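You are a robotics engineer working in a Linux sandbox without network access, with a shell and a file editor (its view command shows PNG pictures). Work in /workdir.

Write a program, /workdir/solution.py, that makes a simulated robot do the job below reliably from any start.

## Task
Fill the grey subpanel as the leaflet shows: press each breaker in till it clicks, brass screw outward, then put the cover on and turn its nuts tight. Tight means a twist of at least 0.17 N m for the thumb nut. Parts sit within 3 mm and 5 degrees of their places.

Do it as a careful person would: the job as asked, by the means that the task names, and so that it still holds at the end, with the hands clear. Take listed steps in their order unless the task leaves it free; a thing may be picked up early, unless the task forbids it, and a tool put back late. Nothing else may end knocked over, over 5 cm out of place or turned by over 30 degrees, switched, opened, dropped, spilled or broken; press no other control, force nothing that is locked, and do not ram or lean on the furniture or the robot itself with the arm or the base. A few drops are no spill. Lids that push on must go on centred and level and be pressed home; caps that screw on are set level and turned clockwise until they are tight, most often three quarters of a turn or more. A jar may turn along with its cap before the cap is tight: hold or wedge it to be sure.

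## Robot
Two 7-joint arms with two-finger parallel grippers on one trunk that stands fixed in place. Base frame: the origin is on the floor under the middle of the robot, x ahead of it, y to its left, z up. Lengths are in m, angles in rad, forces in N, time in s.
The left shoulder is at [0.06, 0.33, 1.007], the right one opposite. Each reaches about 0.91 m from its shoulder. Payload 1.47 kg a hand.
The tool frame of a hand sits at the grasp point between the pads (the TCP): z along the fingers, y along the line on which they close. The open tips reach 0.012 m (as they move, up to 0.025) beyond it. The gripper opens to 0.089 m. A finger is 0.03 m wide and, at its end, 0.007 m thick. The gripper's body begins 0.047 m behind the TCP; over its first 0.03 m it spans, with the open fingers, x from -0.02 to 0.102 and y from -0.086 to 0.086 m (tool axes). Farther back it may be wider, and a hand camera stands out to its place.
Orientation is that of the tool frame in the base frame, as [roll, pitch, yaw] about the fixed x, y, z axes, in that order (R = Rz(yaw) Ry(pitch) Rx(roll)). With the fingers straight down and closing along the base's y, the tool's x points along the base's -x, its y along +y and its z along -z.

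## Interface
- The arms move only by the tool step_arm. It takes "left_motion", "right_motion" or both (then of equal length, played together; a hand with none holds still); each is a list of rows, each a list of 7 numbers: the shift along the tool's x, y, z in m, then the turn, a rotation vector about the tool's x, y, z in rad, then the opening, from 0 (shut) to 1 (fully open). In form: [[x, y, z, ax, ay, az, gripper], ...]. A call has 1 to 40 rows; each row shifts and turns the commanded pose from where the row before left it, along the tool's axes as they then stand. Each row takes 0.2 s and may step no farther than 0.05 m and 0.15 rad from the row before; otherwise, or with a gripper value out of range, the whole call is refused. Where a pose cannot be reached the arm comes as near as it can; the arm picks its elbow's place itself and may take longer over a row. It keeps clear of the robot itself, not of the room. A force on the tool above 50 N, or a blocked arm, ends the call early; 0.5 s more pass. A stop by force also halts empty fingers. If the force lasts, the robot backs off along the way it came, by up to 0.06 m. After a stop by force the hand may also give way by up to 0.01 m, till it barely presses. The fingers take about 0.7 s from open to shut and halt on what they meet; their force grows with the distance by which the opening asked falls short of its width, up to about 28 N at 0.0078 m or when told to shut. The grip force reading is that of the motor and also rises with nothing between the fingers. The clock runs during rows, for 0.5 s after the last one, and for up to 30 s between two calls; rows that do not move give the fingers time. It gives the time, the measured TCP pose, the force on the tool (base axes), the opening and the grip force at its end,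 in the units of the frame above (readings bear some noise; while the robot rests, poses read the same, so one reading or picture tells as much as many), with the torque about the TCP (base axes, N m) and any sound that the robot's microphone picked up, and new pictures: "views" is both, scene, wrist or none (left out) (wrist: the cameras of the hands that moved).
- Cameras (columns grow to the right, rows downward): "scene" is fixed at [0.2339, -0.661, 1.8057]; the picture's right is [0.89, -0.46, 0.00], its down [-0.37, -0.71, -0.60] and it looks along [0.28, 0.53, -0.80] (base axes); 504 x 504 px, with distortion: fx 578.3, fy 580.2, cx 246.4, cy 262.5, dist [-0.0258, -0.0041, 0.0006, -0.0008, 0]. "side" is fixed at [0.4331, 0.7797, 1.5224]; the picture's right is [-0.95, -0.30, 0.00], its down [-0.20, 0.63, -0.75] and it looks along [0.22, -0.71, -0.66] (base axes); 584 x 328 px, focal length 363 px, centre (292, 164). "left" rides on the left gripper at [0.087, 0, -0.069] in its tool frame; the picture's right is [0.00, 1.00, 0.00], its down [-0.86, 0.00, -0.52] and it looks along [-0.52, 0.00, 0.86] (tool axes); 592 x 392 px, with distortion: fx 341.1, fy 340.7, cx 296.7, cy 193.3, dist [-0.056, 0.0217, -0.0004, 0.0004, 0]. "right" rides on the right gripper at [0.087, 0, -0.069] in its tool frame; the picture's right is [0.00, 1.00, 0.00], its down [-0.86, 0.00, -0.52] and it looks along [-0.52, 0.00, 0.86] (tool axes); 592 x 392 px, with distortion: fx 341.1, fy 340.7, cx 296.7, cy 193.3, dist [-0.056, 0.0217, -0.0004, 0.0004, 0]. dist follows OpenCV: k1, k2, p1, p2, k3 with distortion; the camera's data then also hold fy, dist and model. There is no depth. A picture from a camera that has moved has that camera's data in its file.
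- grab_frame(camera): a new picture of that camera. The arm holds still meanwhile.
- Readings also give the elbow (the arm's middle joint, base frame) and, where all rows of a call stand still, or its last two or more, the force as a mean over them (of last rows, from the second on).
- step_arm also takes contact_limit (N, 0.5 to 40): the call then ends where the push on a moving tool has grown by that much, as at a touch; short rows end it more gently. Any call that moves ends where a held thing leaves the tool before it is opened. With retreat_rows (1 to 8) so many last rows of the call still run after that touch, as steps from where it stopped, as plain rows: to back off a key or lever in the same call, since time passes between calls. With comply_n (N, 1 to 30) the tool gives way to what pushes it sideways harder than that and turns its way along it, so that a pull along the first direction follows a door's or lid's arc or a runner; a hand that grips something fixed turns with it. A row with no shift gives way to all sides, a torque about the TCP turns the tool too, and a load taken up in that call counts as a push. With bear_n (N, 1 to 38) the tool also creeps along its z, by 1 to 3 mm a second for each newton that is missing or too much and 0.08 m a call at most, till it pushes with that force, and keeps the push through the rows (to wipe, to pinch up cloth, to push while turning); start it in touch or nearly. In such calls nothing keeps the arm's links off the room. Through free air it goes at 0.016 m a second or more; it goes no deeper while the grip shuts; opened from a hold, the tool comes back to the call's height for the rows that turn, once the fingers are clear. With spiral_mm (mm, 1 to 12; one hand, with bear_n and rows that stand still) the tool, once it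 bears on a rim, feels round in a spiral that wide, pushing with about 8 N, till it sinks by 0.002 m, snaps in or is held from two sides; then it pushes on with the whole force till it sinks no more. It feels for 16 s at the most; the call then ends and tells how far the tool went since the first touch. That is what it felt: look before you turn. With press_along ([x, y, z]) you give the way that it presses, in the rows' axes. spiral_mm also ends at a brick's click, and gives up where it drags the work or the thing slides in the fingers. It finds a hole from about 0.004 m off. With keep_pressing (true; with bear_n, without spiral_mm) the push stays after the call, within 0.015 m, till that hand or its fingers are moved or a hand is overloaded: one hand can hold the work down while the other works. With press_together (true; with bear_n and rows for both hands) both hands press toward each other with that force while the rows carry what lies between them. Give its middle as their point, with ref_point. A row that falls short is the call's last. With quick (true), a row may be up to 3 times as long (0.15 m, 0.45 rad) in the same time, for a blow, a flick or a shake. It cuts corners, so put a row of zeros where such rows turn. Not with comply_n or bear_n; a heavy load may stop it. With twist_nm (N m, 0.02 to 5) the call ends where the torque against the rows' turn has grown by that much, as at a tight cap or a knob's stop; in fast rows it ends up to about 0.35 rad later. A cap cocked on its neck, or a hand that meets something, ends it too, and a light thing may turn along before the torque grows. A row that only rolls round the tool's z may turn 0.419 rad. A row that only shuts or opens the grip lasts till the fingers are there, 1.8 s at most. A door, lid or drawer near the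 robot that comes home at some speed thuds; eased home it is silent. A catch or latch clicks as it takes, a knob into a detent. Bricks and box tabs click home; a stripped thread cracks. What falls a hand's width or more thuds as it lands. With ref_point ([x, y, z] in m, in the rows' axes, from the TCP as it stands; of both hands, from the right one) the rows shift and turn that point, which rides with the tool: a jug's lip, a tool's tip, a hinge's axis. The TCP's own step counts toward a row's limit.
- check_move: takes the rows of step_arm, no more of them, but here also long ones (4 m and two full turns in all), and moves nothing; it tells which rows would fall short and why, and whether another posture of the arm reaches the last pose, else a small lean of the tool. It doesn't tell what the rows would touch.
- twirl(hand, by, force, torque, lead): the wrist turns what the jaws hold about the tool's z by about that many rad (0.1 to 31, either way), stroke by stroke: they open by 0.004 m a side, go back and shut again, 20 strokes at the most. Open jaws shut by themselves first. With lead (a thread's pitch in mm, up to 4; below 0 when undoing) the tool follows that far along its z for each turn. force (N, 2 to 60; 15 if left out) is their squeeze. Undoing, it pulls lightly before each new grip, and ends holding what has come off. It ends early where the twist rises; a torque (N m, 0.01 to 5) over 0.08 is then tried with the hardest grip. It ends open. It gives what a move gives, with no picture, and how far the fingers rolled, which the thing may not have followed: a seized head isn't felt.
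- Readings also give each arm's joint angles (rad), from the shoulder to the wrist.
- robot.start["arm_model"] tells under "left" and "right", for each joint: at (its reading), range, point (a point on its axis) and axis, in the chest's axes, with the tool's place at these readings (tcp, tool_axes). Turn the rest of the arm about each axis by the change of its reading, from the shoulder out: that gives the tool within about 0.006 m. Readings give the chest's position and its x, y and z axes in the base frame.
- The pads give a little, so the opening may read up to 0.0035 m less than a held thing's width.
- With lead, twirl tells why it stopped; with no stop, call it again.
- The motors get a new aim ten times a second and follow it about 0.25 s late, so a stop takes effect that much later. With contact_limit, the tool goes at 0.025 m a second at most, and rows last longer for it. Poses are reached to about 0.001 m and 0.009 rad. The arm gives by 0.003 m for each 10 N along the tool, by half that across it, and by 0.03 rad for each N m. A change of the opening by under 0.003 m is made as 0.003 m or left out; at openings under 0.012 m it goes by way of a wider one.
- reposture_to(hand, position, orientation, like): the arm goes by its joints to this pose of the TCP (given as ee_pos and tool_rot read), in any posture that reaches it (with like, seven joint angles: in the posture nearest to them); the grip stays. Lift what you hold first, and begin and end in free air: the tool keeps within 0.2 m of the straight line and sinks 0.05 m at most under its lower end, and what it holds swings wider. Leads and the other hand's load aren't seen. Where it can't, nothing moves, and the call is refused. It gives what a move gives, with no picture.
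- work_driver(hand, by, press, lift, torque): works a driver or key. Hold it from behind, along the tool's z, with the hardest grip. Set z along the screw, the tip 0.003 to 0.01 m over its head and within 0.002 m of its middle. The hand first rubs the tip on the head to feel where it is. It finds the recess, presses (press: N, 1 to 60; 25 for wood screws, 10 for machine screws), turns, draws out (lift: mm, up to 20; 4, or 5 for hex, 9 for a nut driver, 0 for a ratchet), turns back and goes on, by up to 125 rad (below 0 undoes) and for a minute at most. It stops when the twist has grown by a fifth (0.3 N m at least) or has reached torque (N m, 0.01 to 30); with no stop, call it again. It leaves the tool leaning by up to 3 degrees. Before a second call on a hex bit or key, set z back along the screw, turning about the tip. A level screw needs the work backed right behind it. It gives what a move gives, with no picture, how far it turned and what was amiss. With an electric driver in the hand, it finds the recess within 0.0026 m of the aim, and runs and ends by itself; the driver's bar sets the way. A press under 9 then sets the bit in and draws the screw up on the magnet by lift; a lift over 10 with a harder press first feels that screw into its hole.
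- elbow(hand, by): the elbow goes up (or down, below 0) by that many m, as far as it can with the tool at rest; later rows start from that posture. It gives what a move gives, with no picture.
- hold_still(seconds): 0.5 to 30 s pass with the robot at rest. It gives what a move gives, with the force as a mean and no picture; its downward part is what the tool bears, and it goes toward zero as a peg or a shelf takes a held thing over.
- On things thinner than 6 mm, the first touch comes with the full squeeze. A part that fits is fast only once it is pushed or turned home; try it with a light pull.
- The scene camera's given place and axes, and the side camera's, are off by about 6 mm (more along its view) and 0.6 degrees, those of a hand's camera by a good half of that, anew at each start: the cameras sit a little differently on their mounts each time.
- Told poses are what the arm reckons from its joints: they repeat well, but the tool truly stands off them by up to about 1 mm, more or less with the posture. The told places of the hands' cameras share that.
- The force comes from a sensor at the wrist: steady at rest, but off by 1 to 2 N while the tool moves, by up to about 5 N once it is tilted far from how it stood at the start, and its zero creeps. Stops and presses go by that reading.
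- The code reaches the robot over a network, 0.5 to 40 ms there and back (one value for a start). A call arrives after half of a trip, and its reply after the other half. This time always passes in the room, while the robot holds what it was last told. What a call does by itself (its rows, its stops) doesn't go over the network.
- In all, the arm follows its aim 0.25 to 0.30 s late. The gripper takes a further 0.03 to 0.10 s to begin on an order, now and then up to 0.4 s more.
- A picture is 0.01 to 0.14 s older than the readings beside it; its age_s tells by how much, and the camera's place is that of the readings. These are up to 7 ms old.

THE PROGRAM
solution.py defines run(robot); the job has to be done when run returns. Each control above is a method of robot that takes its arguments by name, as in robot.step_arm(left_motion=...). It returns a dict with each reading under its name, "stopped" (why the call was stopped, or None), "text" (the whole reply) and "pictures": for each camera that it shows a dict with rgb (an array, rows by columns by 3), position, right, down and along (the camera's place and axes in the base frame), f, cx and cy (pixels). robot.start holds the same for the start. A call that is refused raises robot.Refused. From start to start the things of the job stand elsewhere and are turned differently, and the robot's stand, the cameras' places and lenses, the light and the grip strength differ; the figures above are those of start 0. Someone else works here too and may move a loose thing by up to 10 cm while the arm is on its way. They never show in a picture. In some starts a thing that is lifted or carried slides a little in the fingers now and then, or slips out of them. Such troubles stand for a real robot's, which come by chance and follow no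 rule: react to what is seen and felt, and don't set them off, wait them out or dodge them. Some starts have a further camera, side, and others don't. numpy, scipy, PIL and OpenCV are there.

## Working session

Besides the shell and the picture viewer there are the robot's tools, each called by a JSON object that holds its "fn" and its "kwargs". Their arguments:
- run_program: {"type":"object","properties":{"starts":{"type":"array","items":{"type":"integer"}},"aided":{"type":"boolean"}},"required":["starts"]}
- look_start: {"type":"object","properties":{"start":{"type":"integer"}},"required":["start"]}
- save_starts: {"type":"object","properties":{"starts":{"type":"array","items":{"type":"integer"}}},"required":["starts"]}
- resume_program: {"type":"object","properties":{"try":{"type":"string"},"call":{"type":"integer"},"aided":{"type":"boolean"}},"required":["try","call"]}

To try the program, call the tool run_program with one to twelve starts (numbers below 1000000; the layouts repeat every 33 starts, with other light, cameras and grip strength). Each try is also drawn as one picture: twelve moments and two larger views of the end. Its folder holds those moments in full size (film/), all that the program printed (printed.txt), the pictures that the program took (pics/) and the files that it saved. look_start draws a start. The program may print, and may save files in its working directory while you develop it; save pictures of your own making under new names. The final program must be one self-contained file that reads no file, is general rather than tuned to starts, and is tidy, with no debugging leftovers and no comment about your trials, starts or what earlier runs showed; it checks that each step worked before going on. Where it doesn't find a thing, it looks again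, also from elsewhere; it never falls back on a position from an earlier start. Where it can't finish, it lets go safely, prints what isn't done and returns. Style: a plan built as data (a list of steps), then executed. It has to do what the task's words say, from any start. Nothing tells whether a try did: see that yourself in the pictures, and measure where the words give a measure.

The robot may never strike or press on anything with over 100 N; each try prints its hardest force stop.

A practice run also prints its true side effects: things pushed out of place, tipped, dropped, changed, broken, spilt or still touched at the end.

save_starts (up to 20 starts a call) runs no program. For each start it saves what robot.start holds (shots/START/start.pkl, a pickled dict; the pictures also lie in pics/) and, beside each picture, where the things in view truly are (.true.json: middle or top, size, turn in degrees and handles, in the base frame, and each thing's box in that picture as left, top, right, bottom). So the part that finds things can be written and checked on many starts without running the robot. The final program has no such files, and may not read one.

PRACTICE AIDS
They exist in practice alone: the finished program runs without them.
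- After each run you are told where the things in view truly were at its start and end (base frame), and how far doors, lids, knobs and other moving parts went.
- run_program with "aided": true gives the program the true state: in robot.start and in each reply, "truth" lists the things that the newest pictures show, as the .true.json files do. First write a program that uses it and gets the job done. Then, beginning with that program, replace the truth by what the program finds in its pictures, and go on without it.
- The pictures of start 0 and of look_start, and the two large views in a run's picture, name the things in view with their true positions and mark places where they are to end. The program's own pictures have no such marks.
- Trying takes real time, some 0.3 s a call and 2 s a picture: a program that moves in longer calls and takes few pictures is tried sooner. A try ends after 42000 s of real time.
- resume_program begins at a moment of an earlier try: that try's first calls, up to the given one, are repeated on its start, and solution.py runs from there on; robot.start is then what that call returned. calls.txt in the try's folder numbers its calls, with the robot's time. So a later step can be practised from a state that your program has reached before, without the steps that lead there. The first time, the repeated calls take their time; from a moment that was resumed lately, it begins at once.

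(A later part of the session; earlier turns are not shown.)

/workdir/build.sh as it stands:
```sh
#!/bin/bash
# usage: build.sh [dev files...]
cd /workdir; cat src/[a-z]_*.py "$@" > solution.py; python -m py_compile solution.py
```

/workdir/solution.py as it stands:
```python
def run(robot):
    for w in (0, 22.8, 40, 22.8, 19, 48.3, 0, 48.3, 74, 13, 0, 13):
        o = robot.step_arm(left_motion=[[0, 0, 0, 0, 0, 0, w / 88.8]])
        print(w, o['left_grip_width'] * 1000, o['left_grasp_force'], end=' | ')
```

```bash
cd /workdir && ./build.sh && grep -A4 "DRAG" runs/028_start305/log.txt runs/028_start304/log.txt -h | grep -E "DRAG|touch" | cut -c1-150; grep -B3 -A22 "v143 SLID" runs/028_start304/log.txt | cut -c1-150; grep -B14 "the red does not sit" runs/028_start21/log.txt | cut -c1-160
```

```text
 2335 c1257  DRAG nut [729.3 142.9 750.9] tilt 90 left by [-43.3  25.    0. ] lean 15 wind 95 slack 27 truth[0.7 0.1 0.1] tilt 90
 2360 c1259   touch HIT [1.  0.1 7.3] F [0.1 0.9 0. ]  q [ 31  62 -23  56   5  65  92]
 2363 c1261   touch free [-0.2 -1.2  1.4] F [-0.6  0.4 -0.6]  q [ 35  50 -24  79   4  55  92]
 2430 c1279  DRAG nut [729.7 142.3 750.6] tilt 90 left by [-43.3  25.    0. ] lean 15 wind 65 slack 55 truth[0.3 0.7 0.4] tilt 90
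 2453 c1281   touch HIT [-0.6  0.3  7.6] F [0.1 0.6 0.6]  q [ 31  54 -19  71   2  50  64]
 2457 c1283   touch free [-0.7 -1.2 -1.2] F [-0.3  0.3 -0.2]  q [ 33  44 -20  89   1  41  64]
 2586 c1335  DRAG nut [730.1 142.5 750.8] tilt 90 left by [-43.3  25.    0. ] lean 15 wind 95 slack 26 truth[-0.1  0.5  0.2] tilt 90
 2609 c1337   touch HIT [1.3 0.2 7.1] F [-0.4  0.5  0.3]  q [ 46  77 -65  52  49  76  77]
 2612 c1339   touch free [ 0.1 -0.3  0.3] F [-0.4 -0.1 -0.4]  q [ 58  71 -66  76  50  68  70]
 2684 c1359  DRAG nut [730.1 142.2 751.2] tilt 90 left by [43.3 25.   0. ] lean 15 wind 17 slack 81 truth[ 0.9  0.8 -0.2] tilt 90
 2705 c1361   touch HIT [0.1 0.6 7.1] F [-0.3  0.5  0.4]  q [21 48 -6 81  0 36 17]
 2708 c1363   touch free [-0.4  0.   0.4] F [ 0.   0.1 -0.2]  q [16 56 -5 67  1 42 14]
 2770 c1381  DRAG nut [736.1 145.7 751. ] tilt 90 left by [43.3 25.   0. ] lean 15 wind 17 slack 76 truth[ 0.9  0.3 -0. ] tilt 90
 2792 c1383   touch HIT [-1.1 -0.5  7.1] F [-0.2  0.3 -0.1]  q [22 49 -8 79  3 37 15]
 2795 c1385   touch free [0.4 0.1 0.2] F [-0.4  0.3 -0.3]  q [17 58 -7 64  4 44 12]
 2924 c1439  DRAG nut [743.2 150.4 751.1] tilt 90 left by [ 0. 20.  0.] lean 25 wind -35 slack 99 truth[ 0.8  0.6 -0.1] tilt 90
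 2946 c1441   touch HIT [-0.3  1.4  7.1] F [-0.6  1.   0.9]  q [  1  47  15  87   8  26 -43]
 2948 c1443   touch free [-0.8 -0.3 -0.1] F [0.  0.7 0.6]  q [ -2  47  16  89   8  26 -45]
 2877 c1447  DRAG nut [712.3  35.9 816.1] tilt 90 left by [ 0. 50.  0.] lean 25 wind 11 slack 101 truth[-0.3 -0.9 -0.1] tilt 90
 2883 c1449   touch HIT [-0.7 -1.6  7.1] F [ 0.2  0.2 -0.1]  q [31 40 -8 88  0 28 11]
 2887 c1451   touch free [-0.3 -0.1  0.1] F [ 0.   0.1 -0.6]  q [26 37 -6 94  1 24  6]
 1293 c760  HOP cover [748.6 179.1 801. ] tilt 18 left final c3.1 w12/32 lean 42>25 wind -88>-70 slack 44>24
 1317 c762   v142 follow flat cover ok [ 0.  -0.2  0.6  0.1 -0.  -0. ] e0.77 c0.91 s0.34  truth[0.4 2.1 0.4] tilt 17
 1320 c763   touch free [ 0.1 -0.  -0.7] F [-0.4  0.4  0. ]  q [  13   60  -27   61   69   77 -113]
 1326 c767   v143 SLID cover [ 0.1  6.4 -5.8 -0.1  0.   0. ] e0.72 c0.93 s0.25 tilt 0.8 truth[ 0.4 -3.4  0.6] tilt 1
 1326 c767   v143 panel [-0.1 -0.2  0.8 -0.  -0.1 -0. ] e0.00
 1332 c772   touch free [ 0.2 -1.3 -0.3] F [-0.3  0.4 -4.4] seat[ 0.4 -1.2 21.7  0.  -0.3  0.1] q [ 36  62 -33  49  56  72 -87]
 1333 c773   v144 held cover [-0.   0.6 -0.  -0.  -0.   0. ] e0.74 c0.95 s0.25 tilt 0.3 truth[ 0.2 -4.1  0.4] tilt 0
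 1333 c773   v144 panel [-0.  -0.2  0.5  0.  -0.1 -0.1] e0.50
 1342 c781   touch HIT [-0.3  0.  20.8] F [ 0.   0.3 -2.2] seat[-0.1  0.1 14.8  0.1 -0.3  0.3] q [ 36  62 -32  49  55  71 -87]
 1344 c783   v145 held cover [ 0.1 -0.1 -0.1 -0.   0.4 -0.1] e0.76 c0.95 s0.25 tilt 0.2 truth[ 0.8 -3.6  0.4] tilt 0
 1344 c783   v145 panel [ 0.1  0.   0.6  0.1 -0.1 -0. ] e0.22
 1350 c789   touch HIT [-0.1 -0.1 20.4] F [ 0.2  0.  -2.6] seat[-0.2 -0.  14.4  0.   0.1  0. ] q [ 36  62 -32  49  55  71 -87]
 1352 c791   v146 held cover [ 0.1  0.  -0.  -0.1 -0.1  0. ] e0.75 c0.94 s0.25 tilt 0.2 truth[ 0.3 -3.6  0.5] tilt 0
 1352 c791   v146 panel [ 0.1 -0.1  0.6  0.  -0.1 -0. ] e0.44
 1357 c795   touch HIT [ 0.3 -0.4 20.2] F [-0.6  1.  -2.4] seat[ 1.2 -0.4 14.2 -0.  -0.1  0.1] q [ 35  62 -31  49  54  71 -86]
 1359 c797   v147 held cover [-0.   0.2  0.5 -0.1  0.  -0. ] e0.76 c0.94 s0.25 tilt 0.2 truth[ 0.8 -4.   0.4] tilt 0
 1359 c797   v147 panel [-0.1  0.2  0.7  0.1 -0.1 -0. ] e0.94
 1364 c800   touch HIT [ 0.8 -0.6 20.8] F [-0.6  0.8 -2. ] seat[-0.1 -0.6 14.8 -0.1 -0.1  0.1] q [ 35  62 -30  50  54  71 -87]
 1365 c802   v148 held cover [-0.2 -0.   0.2  0.1  0.1  0. ] e0.75 c0.94 s0.25 tilt 0.2 truth[ 0.6 -3.6  0.7] tilt 0
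 1365 c802   v148 panel [-0.2  0.   0.6  0.1 -0.1 -0.1] e0.50
 1376 c810   touch HIT [ 0.6  0.  20.8] F [-0.6  0.6 -2. ] seat[ 0.8  0.9 14.8 -0.1 -0.3  0. ] q [ 35  61 -30  50  53  70 -87]
 1377 c812   v149 held cover [ 0.2 -0.7 -0.4  0.1  0.2 -0.2] e0.72 c0.91 s0.25 tilt 0.1 truth[ 1.  -2.7  0.4] tilt 0
 1377 c812   v149 panel [-0.1 -0.   0.6  0.1 -0.1 -0. ] e1.00
 1386 c820   touch HIT [ 1.  -0.  20.6] F [-0.6  0.8 -2.1] seat[ 0.9 -0.8 14.6  0.2  0.1 -0.3] q [ 35  62 -29  49  52  70 -86]
 1388 c822   v150 held cover [-0.  -0.6  0.1 -0.1 -0.  -0. ] e0.75 c0.91 s0.25 tilt 0.2 truth[ 0.6 -2.7  0.2] tilt 0
 1388 c822   v150 panel [-0.1 -0.   0.7  0.  -0.1 -0. ] e0.39
  590 c354   v70 follow flat red ok [ 0.1  0.3  0.  -0.   0.  -0.2] e0.89 c0.84 s0.37  truth[-0.6 -0.8 -0.5] tilt 0
  593 c355   touch free [ 1.  -0.8  0.2] F [-0.1  0.1 -0.2]  q [ 54  23 -34 131  24   7   1]
  600 c360   v71 held red [-0.   0.4  0.2 -0.3  0.1 -0. ] e0.91 c0.84 s0.28 tilt 0.2 truth[-0.2 -0.8 -0.6] tilt 0
  600 c360   v71 panel [0.  0.2 0.3 0.1 0.1 0. ] e0.93
  605 c364   touch free [-0.3  0.5 -0.7] F [-0.1 -0.1 -1.1] seat[ 0.7 -0.3 53.3  0.1 -0.2 -0.3] q [ 63  44 -40  87  21  37  23]
  606 c365   v72 held red [ 0.4 -0.4  0.1 -0.1 -0.  -0. ] e0.89 c0.81 s0.28 tilt 0.2 truth[-0.2 -0.3  0. ] tilt 0
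  606 c365   v72 panel [0.2 0.2 0.2 0.1 0.1 0.1] e0.93
  608 c366   touch free [-0.2  0.2 -0.2] F [-0.2  0.  -1.1] seat[ 0.5  0.1 25.2  0.2 -0.2 -0.3] q [ 62  47 -38  88  22  33  23]
  609 c367   v73 held red [-0.3  0.1  0.1 -0.   0.  -0. ] e0.91 c0.84 s0.28 tilt 0.4 truth[-0.5 -0.3 -0.2] tilt 0
  609 c367   v73 panel [0.  0.1 0.3 0.1 0.1 0.1] e0.88
  614 c373   let go seat [-0.   0.2 25.7  0.2  0.2 -0.3] F [-0.5  0.9 -1.2]
  618 c377   v74 panel [-0.2  0.1  0.3  0.   0.1  0. ] e0.91
  618 c377   v74 follow free red ok [-0.6  0.4  3.2  1.  12.  -0. ] e0.93 c0.94 s0.29 seat[  7.7  -1.    4.   -1.  -12.    0. ] truth[ 0.6 -0.5  0.8] tilt 11
  618 c377   forget red [675.4  18.5 790.2] truth[ 0.6 -0.5  0.8] tilt 11
press the red breaker into slot 3 of the near row: the red does not sit on its seat
```

```bash
cd /workdir && cat tmp/off.py | head -40; python - <<'EOF'
import cv2, numpy as np
a=[cv2.imread(f'/workdir/runs/028_start305/v{n}.png') for n in (188,189,190)]+[cv2.imread('/workdir/runs/028_start304/v143.png')]
cv2.imwrite('/workdir/tmp/a.png', np.vstack([np.hstack(a[:2]),np.hstack(a[2:])]))
EOF
```

```text
import sys,pickle,glob,time
exec(open('/workdir/src/a_geometry.py').read()+open('/workdir/src/b_vision.py').read()+open('/workdir/src/c_scene.py').read())
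np.set_printoptions(precision=2,suppress=True,linewidth=170)
def mk(f,mount,w=FULLY_OPEN):
    p=pickle.load(open(f,'rb')); v=View(p,mount,p['tool'],p.get('width',w),f.split('/')[-1][0]); v.truth=p.get('truth'); return v
def draw(v,things,s=2,others=()):
    im=cv2.resize(v.rgb.astype(np.uint8),None,fx=s,fy=s,interpolation=cv2.INTER_CUBIC)
    for t in things:
        m=v.match(t,[o for o in others if o is not t],2.5)
        if not len(m[0]): continue
        P,miss,_=v.misfit(t.pose,m)
        for u,ok in zip(v.project(P),(m[3]>0)&(abs(miss)<1.2)): cv2.circle(im,tuple(((u+.5)*s-.5).round().astype(int)),1+(s>2),(255,0,255) if ok else (0,255,255),-1)
    return im
def sheet(ims,cols,name='a.png'):
    ims=list(ims)
    while len(ims)%cols: ims.append(ims[0]*0)
    cv2.imwrite('/workdir/tmp/'+name,np.vstack([np.hstack(ims[r:r+cols]) for r in range(0,len(ims),cols)])[...,::-1])
def load(run,n):
    d=glob.glob('/workdir/runs/%s'%run)[0]; p=pickle.load(open('%s/v%03d.pkl'%(d,n),'rb')); p['rgb']=cv2.imread('%s/v%03d.png'%(d,n))[...,::-1]
    v=View(p,p['mount'],p['tool'],p['width'],p['camera']); v.p=p; v.truth=p['truth']; v.things=[Thing(*t) for t in p['things']]; return v
def crop(v,im,point,half,s):
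    u=((v.project(np.array(point))+.5)*s).astype(int); h=half*s; im=np.pad(im,((h,h),(h,h),(0,0))); u=u.clip(0,v.size*s); return im[u[1]:u[1]+2*h,u[0]:u[0]+2*h]
```

View /workdir/tmp/a.png

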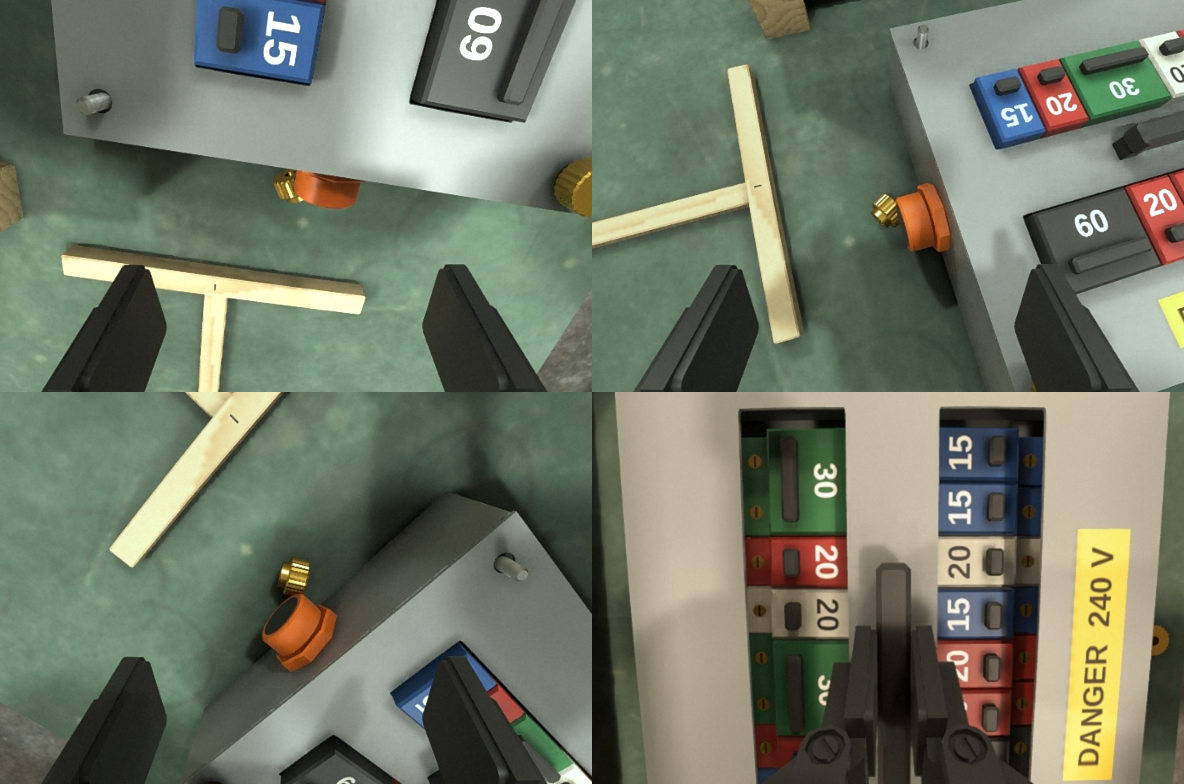

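```bash
cd /workdir; wc -l src/*; cat build.sh; cat src/a_geometry.py
```

```text
  387 src/a_geometry.py
  306 src/b_vision.py
  231 src/c_scene.py
  255 src/d_arm.py
  300 src/e_planner.py
  462 src/f_job.py
 1941 total
#!/bin/bash
# usage: build.sh [dev files...]
cd /workdir; cat src/[a-z]_*.py "$@" > solution.py; python -m py_compile solution.py
"""Fill the subpanel as its leaflet shows, put the cover on and turn the thumb nuts tight.

Every thing is a few convex solids. The hand cameras are calibrated on the panel, things are found and
followed by fitting their edges to the pictures, and grasps are chosen by reach and clearance. The job is
the list PLAN; each step is carried out, checked and, if need be, put right before the next one begins.
"""
import copy
import itertools
from collections import Counter
from dataclasses import dataclass
from functools import cache, cached_property

import cv2
import numpy as np
from numpy.linalg import inv, norm
from scipy.spatial import ConvexHull
from scipy.spatial.transform import Rotation

MM = 0.001
X, Y, Z = np.eye(3)


# ---------------------------------------------------------------- poses (4 x 4, metres and degrees)

def shift(*xyz):
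    pose = np.eye(4)
    pose[:3, 3] = np.ravel(xyz)
    return pose


def spin(axis, degrees=1.0):
    pose = np.eye(4)
    pose[:3, :3] = Rotation.from_rotvec(np.radians(degrees) * np.asarray(axis)).as_matrix()
    return pose


def up(pose, height):
    return shift(0, 0, height) @ pose


def place(pose, points):
    """Points of a frame as seen from outside; a stack of poses gives a stack of them."""
    if pose.ndim > 2:
        return points @ pose[:, :3, :3].transpose(0, 2, 1) + pose[:, None, :3, 3]
    return np.asarray(points) @ pose[:3, :3].T + pose[:3, 3]


def nudge(pose, step, pivot):
    """Shift a pose by step[:3] and turn it about the pivot by step[3:] (radians)."""
    return shift(pivot + step[:3]) @ spin(np.degrees(step[3:])) @ shift(-pivot) @ pose


def offset(pose, goal, point=(0, 0, 0)):
    """The shift of a point and the turn (radians) that take a pose to the goal."""
    turn = Rotation.from_matrix(goal[:3, :3] @ pose[:3, :3].T).as_rotvec()
    return np.r_[place(goal, point) - place(pose, point), turn]


def close(pose, goal, distance, degrees, point=(0, 0, 0)):
    miss = offset(pose, goal, point)
    return norm(miss[:3]) < distance and norm(miss[3:]) < np.radians(degrees)


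def upward(tools):
    """The steepest direction between the pads of a tool pose, scaled to rise by one."""
    way = Z - tools[..., 2:3, 1] * tools[..., :3, 1]
    return way / way[..., 2:]


def drawn_back(tool, height):
    return shift(upward(tool) * height) @ tool


def tilt(poses):
    """The angle between the z axis and straight up."""
    return np.degrees(np.arccos(np.clip(poses[..., 2, 2], -1, 1)))


def grid(*axes):
    return np.array(list(itertools.product(*map(np.atleast_1d, axes))), float)


# ---------------------------------------------------------------- shapes (given in millimetres)

# Colour of a surface: mean and spread of log(red / green) and log(blue / green), less the fingers', and log(brightness).
TINTS = {
    "red": ((0.75, -0.05, 4.5), (0.27, 0.16, 1.5)),
    "blue": ((-0.32, 0.41, 4.5), (0.17, 0.17, 1.5)),
    "green": ((-0.46, -0.31, 4.4), (0.16, 0.16, 1.5)),
    "white": ((0.00, -0.025, 5.3), (0.08, 0.09, 0.65)),
    "black": ((0.00, 0.02, 4.05), (0.08, 0.10, 0.62)),
    "grey": ((-0.03, 0.045, 5.15), (0.08, 0.09, 0.6)),
    "brass": ((0.14, -0.67, 4.6), (0.17, 0.30, 1.3)),
    "copper": ((0.50, -0.42, 4.8), (0.17, 0.25, 1.0)),
    "orange": ((0.58, -0.52, 4.9), (0.25, 0.30, 1.2)),
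}
GAZES = Rotation.random(300, random_state=1).apply(Z)


def box(xs, ys, zs, bevel=0):
    """A box whose top edges may be bevelled."""
    if not bevel:
        return grid(xs, ys, zs)
    inset = np.array([bevel, -bevel])
    return np.vstack([grid(xs, ys, (zs[0], zs[1] - bevel)), grid(xs + inset, ys + inset, zs[1])])


def ring(x, y, radius, zs, sides=12):
    angles = np.arange(sides) * 2 * np.pi / sides
    return np.array([(x + radius * np.cos(a), y + radius * np.sin(a), z) for a in angles for z in np.atleast_1d(zs)])


def both(half):
    return np.array([-half, half])


class Shape:
    """Convex solids and flat marks on them, with sample points on their edges and probes of their colours."""

    def __init__(self, solids, marks=(), probes=(), step=3, round_=False):
        self.round = round_
        hulls = [ConvexHull(solid * MM) for solid in solids]
        faces = [np.unique(hull.equations.round(6), axis=0) for hull in hulls]
        self.planes = np.array([np.resize(f, (max(map(len, faces)), 4)) for f in faces])
        self.solids = [solid * MM for solid in solids]
        self.corners = np.vstack(self.solids)
        self.centre = (self.corners.min(0) + self.corners.max(0)) / 2
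        self.radius = norm(self.corners - self.centre, axis=1).max()

        lines = []
        for hull in hulls:
            for i, k in itertools.product(range(len(hull.simplices)), range(3)):
                j = hull.neighbors[i, k]
                normals = hull.equations[[i, j], :3]
                if j > i and normals[0] @ normals[1] < 0.995:
                    lines.append((*hull.points[np.delete(hull.simplices[i], k)], normals))
        for mark in marks:
            outline = mark[ConvexHull(mark[:, :2]).vertices] * MM
            lines += [(a, b, np.array([Z, -Z])) for a, b in zip(outline, np.roll(outline, 1, 0))]
        samples = []
        for a, b, normals in lines:
            length = norm(b - a)
            if length > 4 * MM or abs(b - a)[2] < 1e-6:
                count = max(1, round(length / (step * MM)))
                samples += [(a + (b - a) * (k + 0.5) / count, (b - a) / length, normals) for k in range(count)]
        points, tangents, normals = map(np.array, zip(*samples))
        seam = (normals[..., 2].max(1) > 0.99) & (self.depth(points + 0.3 * MM * (normals.sum(1) - 2 * Z)) > 0)
        real = (self.depth(points) < 0.1 * MM) & ~(seam & (np.abs(normals[..., 2]).min(1) < 0.01))
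        self.points, self.tangents, self.normals = points[real], tangents[real], normals[real]
        self.sharp = np.einsum("ij,ij->i", self.normals[:, 0], self.normals[:, 1]) < 0.8
        self.probes = np.vstack([np.zeros((0, 3))] + [p for _, p in probes]) * MM
        self.tints = np.array([list(TINTS).index(name) for name, p in probes for _ in p], int)

    def depth(self, points):
        """How deep each point lies in the shape; below zero outside."""
        return -(np.tensordot(points, self.planes[..., :3], (-1, -1)) + self.planes[..., 3]).max(-1).min(-1)

    def hides(self, points, eye):
        start = np.tensordot(points, self.planes[..., :3], (-1, -1)) + self.planes[..., 3] + 0.1 * MM
        slope = self.planes[..., :3] @ eye + self.planes[..., 3] + 0.1 * MM - start
        cut = -start / np.where(np.abs(slope) < 1e-12, 1e-12, slope)
        enter = np.where(slope < 0, cut, 0).max(-1).clip(min=0)
        leave = np.where(slope >= 0, cut, 1).min(-1).clip(max=1)
        return (enter < leave).any(-1)

    def shows(self, eye, which=slice(None)):
        """Which edge samples make an edge for an eye in the shape's own frame."""
        points = self.points[which]
        facing = np.einsum("ijk,ik->ij", self.normals[which], eye - points) > 0
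        return np.where(self.sharp[which], facing.any(1), facing[:, 0] != facing[:, 1]) & ~self.hides(points, eye)

    @cached_property
    def sketch(self):
        """A few edge samples and the probes, and which of them show along each of the GAZES."""
        eyes = self.centre + 0.25 * GAZES
        some = np.random.default_rng(0).permutation(len(self.points))[:int(120 + 1000 * self.radius)]
        shown = np.array([np.r_[self.shows(eye, some), ~self.hides(self.probes, eye)] for eye in eyes])
        points = np.vstack([self.points[some], self.probes]) - self.centre
        return points.astype(np.float32), self.tangents[some].astype(np.float32), shown


PITCH = 25.4
NOSE_TOP = 64.2
RIM = 62.5
PANEL_HALF = np.array([0.110, 0.135])
STUD_TOP = 76.7
STUDS = grid(both(95), both(120), 0)
COVER_THICK = 3
BATTENS = 0.014
LABEL = grid((-97, -75), both(55.1), COVER_THICK)
NUT_TOP = 15


def breaker_shape(tint, poles):
    """Origin under the middle, x toward the brass screw."""
    half = poles * PITCH / 2 - 0.25
    middles = (np.arange(poles) - (poles - 1) / 2) * PITCH
    across = both(half - 6)
    solids = [np.vstack([box((-22, 38), y + both(10.6), (2.4, 15)), grid((-19.6, 35.6), y + both(8.2), 0)])
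              for y in middles]
    solids += [box(both(38), both(half), (15, 50.8)),
               box(both(20), both(half - 0.25), (50.8, NOSE_TOP), 1.5),
               box((4.5, 11.5), both(half - 6.05), (65.3, 70.8), 1.3)]
    probes = [(tint, grid((-33, -25), across, 51)), (tint, grid((-17, 1, 16), across, NOSE_TOP)),
              (tint, grid((-30, -10, 10, 30), both(half), (22, 44))), (tint, grid(both(10), both(half), 57)),
              (tint, grid(both(38), across, (20, 46))), (tint, grid(-30, across, 15)),
              (tint, grid(-30 + both(2), middles, 51)),
              ("black", grid(8, across * (0.2 + 0.3 * poles), 70.8)), ("black", grid(8, both(half - 6.05), 67.5)),
              ("black", grid((-14, 8, 30), both(half - 1.85), 7)), ("black", grid((-14, 8, 30), across, 0)),
              ("brass", grid(30 + both(2), middles, 52))]
    return Shape(solids, [ring(30, y, 3.4, 52, 12) for y in middles], probes)


def panel_shape():
    """Origin under the middle, the cable gland on the +y wall."""
    slots = (np.arange(8) - 3.5) * PITCH
    solids = [box(both(110), both(135), (0, 3)), box(both(84), both(103.8), (0, 10)),
              box(both(15.1), both(102.9), (0, 22.6))]
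    for side in (-1, 1):
        xs = side * np.array([15, 79])
        for y in (np.arange(9) - 4) * PITCH:
            solids.append(np.vstack([grid(xs, y + both(1.76), (0, 18.5)), grid(xs, y, 22.6)]))
        solids += [box(side * np.array([78, 84.1]), both(103.9), (0, 21)),
                   box(side * np.array([107, 110]), both(135), (0, RIM)),
                   box(both(109.7), side * np.array([132, 135]), (0, RIM))]
    for x, y, _ in STUDS:
        solids += [box(np.sign(x) * np.array([83, 109]), np.sign(y) * np.array([108, 134]), (RIM - 3, RIM)),
                   ring(x, y, 3, (RIM, STUD_TOP))]
    solids.append(ring(0, 35, 16, (135, 156))[:, [0, 2, 1]])
    probes = [("copper", grid(both(8), slots, 22.6)), ("black", grid(0, slots[1:] - PITCH / 2, 22.6)),
              ("orange", grid((-5, 0, 5), (144, 147, 150, 153), 51)), ("grey", grid(both(87), both(112), RIM))]
    return Shape(solids, [grid(both(15.1), y + both(6.4), 22.6) for y in slots], probes, step=6)


def cover_shape():
    """Origin under the middle of the plate, the yellow label at -x."""
    plate = (0, COVER_THICK)
    solids = [box(both(18.3), both(135), plate), box(both(6), both(42), (15.4, 27), 1.5)]
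    for side in (-1, 1):
        solids += [box(side * np.array([60.3, 110]), both(135), plate),
                   box(both(110), side * np.array([102.2, 135]), plate),
                   box(both(5), side * np.array([30, 40]), (COVER_THICK, 16))]
    marks = [ring(x, y, 4.1, COVER_THICK) for x, y, _ in STUDS] + [LABEL]
    probes = [("grey", grid((-103, -68, -13, 13, 68, 103), (-110, -70, 70, 110), COVER_THICK)),
              ("grey", grid((70, 85, 100), (-40, 0, 40), COVER_THICK)), ("black", grid(0, (-30, -10, 10, 30), 27)),
              ("brass", grid((-94, -78), np.linspace(-50, 50, 6), COVER_THICK))]
    return Shape(solids, marks, probes, step=5)


def nut_shape():
    """Origin under the middle; a knurled wheel on a collar."""
    probes = [("brass", ring(0, 0, 8, (5, NUT_TOP), 6)), ("brass", ring(0, 0, 10.5, 10, 6)),
              ("brass", ring(0, 0, 5.2, 0, 3)), ("brass", ring(0, 0, 7, 2.5, 6))]
    solids = [ring(0, 0, 10.55, (5, NUT_TOP), 24), ring(0, 0, 7, (0, 5), 24)]
    return Shape(solids, [ring(0, 0, 3.8, 0), ring(0, 0, 3.3, NUT_TOP)], probes, round_=True)


def rest_shape():
    """The battens that the cover lies on; origin as the cover's."""
    zs = (-BATTENS / MM, 0)
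    return Shape([box(both(8), both(73), zs)] + [box(both(100), y + both(8), zs) for y in both(81)], step=50)


def stand_shape():
    """The space that the leaflet's stand takes up behind the panel; origin as the panel's."""
    return Shape([np.vstack([grid(x, (-210, 250), (0, top)) for x, top in ((180, 40), (345, 350))])], step=50)


def pads_shape():
    """The finger tips, fully open, in the tool's frame."""
    return Shape([box((-14.3, 15.7), side * np.array([44.4, 51.4]), (-18, 11)) for side in (-1, 1)], step=1.5)


POLES = {"main": 2, "double": 2, "red": 1, "blue": 1, "white": 1}
SHAPES = {kind: breaker_shape({"main": "black", "double": "green"}.get(kind, kind), poles)
          for kind, poles in POLES.items()}
SHAPES.update(panel=panel_shape(), cover=cover_shape(), nut=nut_shape(),
              rest=rest_shape(), stand=stand_shape(), pads=pads_shape())
UPRIGHT = np.eye(4)
TOPPLED = {kind: [spin(X, 90), spin(X, -90), spin(Y, 90), spin(Y, -90), spin(Y, 195)] for kind in POLES}
TOPPLED.update(nut=[spin(X, 55), spin(X, 90), spin(X, 180)], cover=[])


@dataclass(eq=False)
class Thing:
    kind: str
    pose: np.ndarray
    fitted: bool = False
    held: bool = False

    @property
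    def shape(self):
        return SHAPES[self.kind]

    @property
    def centre(self):
        return place(self.pose, self.shape.centre)

    @property
    def points(self):
        return place(self.pose, self.shape.points)

    def depth(self, points):
        return self.shape.depth(place(inv(self.pose), points))


class Terrain:
    """The height of the bench and of what stands on it, on a millimetre grid, once all is moved by tipping."""
    CORNER, CELLS = np.array([0.25, -0.75]), np.array([800, 1500])

    def __init__(self, level, things, tipping=UPRIGHT):
        self.level = level
        x, y = (corner + np.arange(count, dtype=np.float32) * MM for corner, count in zip(self.CORNER, self.CELLS))
        a, b, c, d = inv(tipping)[2]
        self.tops = {0: np.float32(np.add.outer(level - d - a * x, -b * y) / c)}
        for thing in things:
            pose = tipping @ thing.pose
            for solid, planes in zip(thing.shape.solids, thing.shape.planes):
                cells = np.array(self.cells(place(pose, solid)))
                patch = tuple(slice(low, high + 1) for low, high in zip(cells.min(1), cells.max(1)))
                x, y = np.mgrid[patch][..., None] * MM + self.CORNER[:, None, None, None]
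                a, b, c, d = (planes @ inv(pose)).T
                c = np.where(np.abs(c) < 1e-9, 1e-9, c)
                z = -(a * x + b * y + d) / c
                top, bottom = z[..., c > 0].min(-1), z[..., c < 0].max(-1)
                self.tops[0][patch] = np.maximum(self.tops[0][patch], np.where(top >= bottom, top, 0))

    def cells(self, points):
        return tuple(((points[..., k] - self.CORNER[k]) / MM + 0.5).astype(int).clip(0, self.CELLS[k] - 1)
                     for k in range(2))

    def height(self, points, berth):
        """The greatest height within so many millimetres of each point."""
        if berth not in self.tops:
            disc = cv2.getStructuringElement(cv2.MORPH_ELLIPSE, (2 * berth + 1,) * 2)
            self.tops[berth] = cv2.dilate(self.tops[0], disc)
        return self.tops[berth][self.cells(points)]

    def bare(self, points, berth):
        return self.height(points, berth) < self.level + MM

    def room(self, tools, openings):
        """How far the hand could come straight down from each of these poses."""
        room = np.zeros(len(tools))
        millimetres = np.rint(np.broadcast_to(openings, len(tools)) / MM).astype(int)
        for opening in np.unique(millimetres):
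            which = millimetres == opening
            tips, rest = (place(tools[which], points) for points in hand_points(opening))
            room[which] = np.minimum((tips[..., 2] - self.height(tips, 1)).min(1),
                                     (rest[..., 2] - self.height(rest, 7)).min(1) - 3 * MM)
        return room


# ---------------------------------------------------------------- the gripper

FULLY_OPEN = 0.0888
CAMERA = np.array([0.087, 0, -0.069])
GAZE_LEAN = 31
GAZE = place(spin(Y, -GAZE_LEAN), Z)
DOWN = spin(X, 180)
PAD_HALF = 0.015


def tip(width):
    """How far the finger tips reach beyond the TCP at an opening."""
    return 0.025 - 0.013 * (max(width - 0.014, 0) / 0.075) ** 2.3


def finger_boxes(width):
    """Pad, backing, knuckle and link of both fingers, as ranges along the tool's axes."""
    parts = [(15, (0, 7), (0, 42)), (9, (0, 13), (9, 50)), (12, (3, 22), (37, 70)), (12, (8, 45), (52, 72))]
    return [(both(half) * MM, side * (width / 2 + np.array(out) * MM), tip(width) - np.array(back) * MM)
            for side in (-1, 1) for half, out, back in parts]


@cache
def hand_points(millimetres):
    """Points on the finger tips, and on the rest of the hand with its camera and wrist, at an opening."""
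    def skin(boxes, step):
        clouds = [grid(*(np.linspace(a, b, int(abs(b - a) / step) + 2) for a, b in ranges)) for ranges in boxes]
        return np.vstack([c[((c == c.min(0)) | (c == c.max(0))).any(1)] for c in clouds])

    boxes = finger_boxes(millimetres * MM)
    body = skin([((-0.02, 0.102), both(0.086), (-0.047, -0.077))], 0.014)
    wrist = ring(0, 0, 55, np.arange(-260, -76, 26), 18) * MM
    stroke = tip((millimetres - 9) * MM) - tip(millimetres * MM)
    return skin(boxes[0:2] + boxes[4:6], 0.004) + stroke * Z, np.vstack([skin(boxes[2:4] + boxes[6:8], 0.01), body, wrist])
```

```bash
cd /workdir; cat src/d_arm.py
```

```text
# ---------------------------------------------------------------- the arms

HEADROOM = 0.1
EASY_POSTURE = np.array([19, -17, -29, 124, -9, 72, -5])


class Arm:
    """One arm. The robot takes only relative rows, so aim keeps track of where they have led."""

    def __init__(self, robot, name, scene):
        self.robot, self.name, self.scene = robot, name, scene
        self.side = 1 if name == "left" else -1
        self.shoulder = np.array([0.06, 0.33 * self.side, 1.007])
        self.park = leaning(0, 0)
        self.park[:3, 3] = 0.45, 0.42 * self.side, 1.02
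        self.partner, self.parked = None, False
        self.mount, self.middle = np.eye(4), np.eye(4)
        self.load = self.hold = self.load_width = None
        self.read(robot.start)
        self.aim, self.opening = self.pose, self.width

    def read(self, reply):
        self.pose = shift(reply[self.name + "_ee_pos"])
        self.pose[:3, :3] = Rotation.from_euler("xyz", reply[self.name + "_tool_rot"]).as_matrix()
        self.pose = self.pose @ self.middle
        self.force = np.array(reply[self.name + "_wrist_force"])
        self.moment = np.array(reply[self.name + "_moment"])
        self.width = reply[self.name + "_grip_width"]
        self.joints = np.degrees(reply[self.name + "_joint angles"])
        self.stopped = reply.get("stopped")
        if self.stopped:
            self.aim = self.pose
        self.scene.hear(str(reply.get("heard")), self.pose[:3, 3])
        if self.load:
            self.load.pose = self.pose @ inv(self.hold)
            if self.load_width and (abs(self.width - self.load_width) > 4 * MM or "left the tool" in str(self.stopped)):
                self.load_width = None
                raise Setback(f"the {self.load.kind} slipped from the fingers")

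    def twist(self, point):
        """The torque against turning clockwise about the vertical through a point."""
        return (self.moment + np.cross(self.pose[:3, 3] - point, self.force))[2]

    def centre_on_pads(self, views):
        """From now on, reckon poses from the middle between the pads as the camera sees it."""
        trim = shift(0, np.median([off_centre(view) for view in views]), 0)
        self.middle, self.pose, self.aim = self.middle @ trim, self.pose @ trim, self.aim @ trim

    def take(self, thing, hold):
        self.load, self.hold, self.load_width = thing, hold, self.width
        thing.held = True

    def release(self):
        thing, self.load = self.load, None
        thing.held = False
        return thing

    # Reach

    def slack(self, poses):
        """How much farther the arm could stretch at these tool poses."""
        along = poses[..., :3, 2]
        wrist = poses[..., :3, 3] - 0.247 * along - self.shoulder
        return 0.649 - np.hypot((wrist * along).sum(-1), norm(np.cross(wrist, along), axis=-1) - 0.076)

    def winding(self, poses, near=0):
        """The bearing of the wrist from the shoulder, and the tool's turn about the vertical beyond it."""
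        wrist = poses[..., :3, 3] - 0.247 * poses[..., :3, 2] - self.shoulder
        bearing = np.degrees(np.arctan2(wrist[..., 1], wrist[..., 0]))
        turn = np.degrees(np.arctan2(poses[..., 1, 0] + poses[..., 0, 1], poses[..., 0, 0] - poses[..., 1, 1]))
        return bearing, near + (turn - bearing - near + 180) % 360 - 180

    def strain(self, poses):
        """How awkward these tool poses are for the arm; endless where it cannot come to them from above."""
        slack = np.minimum(self.slack(poses), self.slack(up(poses, 0.08)) + 0.004)
        winding, lean = np.abs(self.winding(poses)[1]), 180 - tilt(poses)
        poor_view = ((poses[..., 2, 0] - 0.4) / 0.3) ** 2
        across = ((0.02 - self.side * (poses[..., 1, 3] - 0.247 * poses[..., 1, 2])).clip(0) / 0.08) ** 2
        cost = ((0.035 - slack).clip(0) / 0.02) ** 3 + (lean / 46) ** 6 + (winding / 150) ** 4 + poor_view + across
        return np.where((slack > 0.004) & (slack < 0.36) & (winding < 160) & (lean < 58), cost, np.inf)

    def within_reach(self, pose, margin):
        outward = (pose[:3, 3] - 0.247 * pose[:3, 2] - self.shoulder) * [1, 1, 0]
        return shift(min(0, self.slack(pose) - margin) * outward / norm(outward)) @ pose

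    def aloft(self, pose):
        """The pose, raised if need be until the hand and its load pass over everything on the bench."""
        points = list(hand_points(round(self.width / MM)))
        if self.load:
            points.append(place(inv(self.hold), self.load.shape.corners))
        return up(pose, max(0, self.scene.level + HEADROOM - place(pose, np.vstack(points))[:, 2].min()))

    def path(self, start, goal, step, turn):
        """Poses from start to goal that turn the way the wrist allows and keep an upright load upright."""
        wound = abs(self.winding(start)[1]) > 162
        sweep = sum(self.winding(goal)) - sum(self.winding(start, self.joints[6] * self.side * wound))
        rest = np.degrees(offset(start, spin(Z, -sweep) @ goal)[3:])
        way = goal[:3, 3] - start[:3, 3]
        count = int(max(1, np.ceil(norm(way) / step), np.ceil((abs(sweep) + norm(rest)) / turn)))
        for part in np.arange(1, count) / count:
            pose = spin(Z, part * sweep) @ spin(rest, part) @ start
            pose[:3, 3] = start[:3, 3] + part * way
            yield self.within_reach(pose, min(0.01, self.slack(start), self.slack(goal)))
        yield goal

    def route(self, start, goal, step=0.03, turn=7.5):
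        """Poses that lead straight up from start, and over everything to a pose above the goal."""
        first, last = self.aloft(start), self.aloft(goal)
        return [*self.line(start, first, step), *map(self.aloft, self.path(first, last, step, turn))]

    @staticmethod
    def line(start, goal, step, turn=4):
        way = offset(start, goal)
        count = int(np.ceil(max(norm(way[:3]) / step, np.degrees(norm(way[3:])) / turn) - 1e-6))
        return [nudge(start, way * (k + 1) / count, start[:3, 3]) for k in range(count)]

    def rows(self, poses):
        told = [pose @ inv(self.middle) for pose in (self.aim, *poses)]
        steps = [offset(np.eye(4), inv(a) @ b) for a, b in itertools.pairwise(told)]
        return [[*map(float, step), float(min(1, self.opening / FULLY_OPEN))] for step in steps]

    def can_visit(self, *goals):
        """Whether the robot itself finds that the arm can come down on these poses in turn."""
        self.get_ready()
        poses = [self.aim]
        for goal in goals:
            poses += [*self.route(poses[-1], goal, step=0.2, turn=30), goal]
        try:
            reply = self.robot.check_move(**{self.name + "_motion": self.rows(poses[1:])})
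        except self.robot.Refused:
            return False
        return not reply.get(self.name + " hand would fall short")

    # Motion

    def step(self, poses, **options):
        try:
            reply = self.robot.step_arm(**{self.name + "_motion": self.rows(poses)}, **options)
        except self.robot.Refused as refusal:
            raise Setback(f"the {self.name} arm refused to move: {refusal}") from None
        self.aim = poses[-1]
        self.read(reply)
        return reply

    def follow(self, poses, still=0, **options):
        """Play one row for each pose. Gives the reason if the robot stopped early."""
        poses = [*poses, *[[self.aim, *poses][-1]] * still]
        self.stopped, self.parked = None, False
        while poses and not self.stopped:
            self.step(poses[:40], **options)
            poses = poses[40:]
        return self.stopped

    def move(self, goal, step=0.02, **options):
        return self.follow(self.line(self.aim, goal, step), **options)

    def touch(self, goal, limit, step=0.005):
        """Go toward the goal until the push on the tool has grown by limit. Tells whether it has."""
        return bool(self.move(goal, step, contact_limit=limit))

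    def grip(self, opening):
        self.opening = opening
        self.follow([], still=1)

    def settle(self, goal, within, points=np.zeros((1, 3))):
        """Trim the arm's landing error until these points of the tool are at the goal, unless something resists."""
        rest = self.force
        for attempt in range(7):
            if norm((place(goal, points) - place(self.pose, points)) * [1, 1, 0.3], axis=1).max() < within:
                break
            self.aim = before = nudge(goal, -offset(self.pose, goal) * (0.55 if attempt else 0.9), goal[:3, 3])
            if self.move(goal, step=0.01):
                return
            if norm(self.force - rest) > 4:
                self.move(before, step=0.01)
                break
        self.aim = goal

    def rise(self):
        self.move(self.aloft(self.aim))

    def fly(self, goal):
        if self.follow(self.route(self.aim, goal), still=1):
            raise Setback(f"the {self.name} arm was stopped: {self.stopped}")
        return close(self.pose, self.aim, 0.008, 4)

    def travel(self, goal, opening=None, exactly=True):
        """Go through free air to the goal, or to the lowest safe height above it."""
        self.get_ready()
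        if opening is not None and opening != self.opening:
            self.rise()
            self.opening = opening
        if self.fly(goal):
            return
        goal, self.aim = self.aim, self.pose
        if exactly and not (self.reposture(up(goal, 0.06)) and self.fly(goal)):
            self.aim = self.pose
            raise Setback(f"the {self.name} arm fell short")

    def reposture(self, goal):
        """Go by the joints to a pose, in an easy posture. Tells whether the arm got there."""
        turn = Rotation.from_matrix(goal[:3, :3]).as_euler("xyz").tolist()
        like = np.r_[EASY_POSTURE[:6], self.winding(goal)[1] * self.side]
        try:
            self.read(self.robot.reposture_to(hand=self.name, position=goal[:3, 3].tolist(), orientation=turn,
                                              like=np.radians(like).tolist()))
        except self.robot.Refused:
            return False
        self.aim = self.pose
        return close(self.pose, goal, 0.02, 6)

    def wound_up(self):
        return (np.abs(self.joints - EASY_POSTURE)[[0, 2, 4]] > (100, 70, 120)).any()

    def stand_by(self):
        """Wait out of the other arm's way, and unwind there if need be."""
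        if not self.parked:
            wound_up, arrived = self.wound_up(), self.fly(self.park)
            self.aim = self.aim if arrived else self.pose
            if not self.load and (wound_up or not arrived):
                self.reposture(self.park)
        self.parked = True

    def get_ready(self):
        self.partner.stand_by()
        if self.wound_up() and not self.load:
            self.stand_by()

    # Sight

    def look(self):
        """Stand still for a row, so that the picture and the readings belong together."""
        picture = self.step([self.aim], views="wrist")["pictures"][self.name]
        return View(picture, self.mount, self.pose, self.width, self.name)

    def look_at(self, point, turn, lean, distance):
        """Look at a point, from a heading that is counted outward from the line from the shoulder."""
        bearing = np.degrees(np.arctan2(*(point - self.shoulder)[1::-1]))
        pose = leaning(bearing + turn * self.side, lean)
        pose = shift(point - place(pose, CAMERA + distance * GAZE)) @ pose
        self.travel(self.within_reach(pose, 0.02), FULLY_OPEN, exactly=False)
        return self.look()


def leaning(turn, lean):
    """The tool pointing down, its camera side toward the heading turn and the wrist leaning back from that."""
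    return spin(Z, turn) @ spin(Y, -lean) @ DOWN


def pinch(point, turn, lean, width):
    """The tool pose that has the low corner of the pads at a point."""
    pose = leaning(turn, lean)
    return shift(np.array(point) - place(pose, [-PAD_HALF, 0, tip(width)])) @ pose
```

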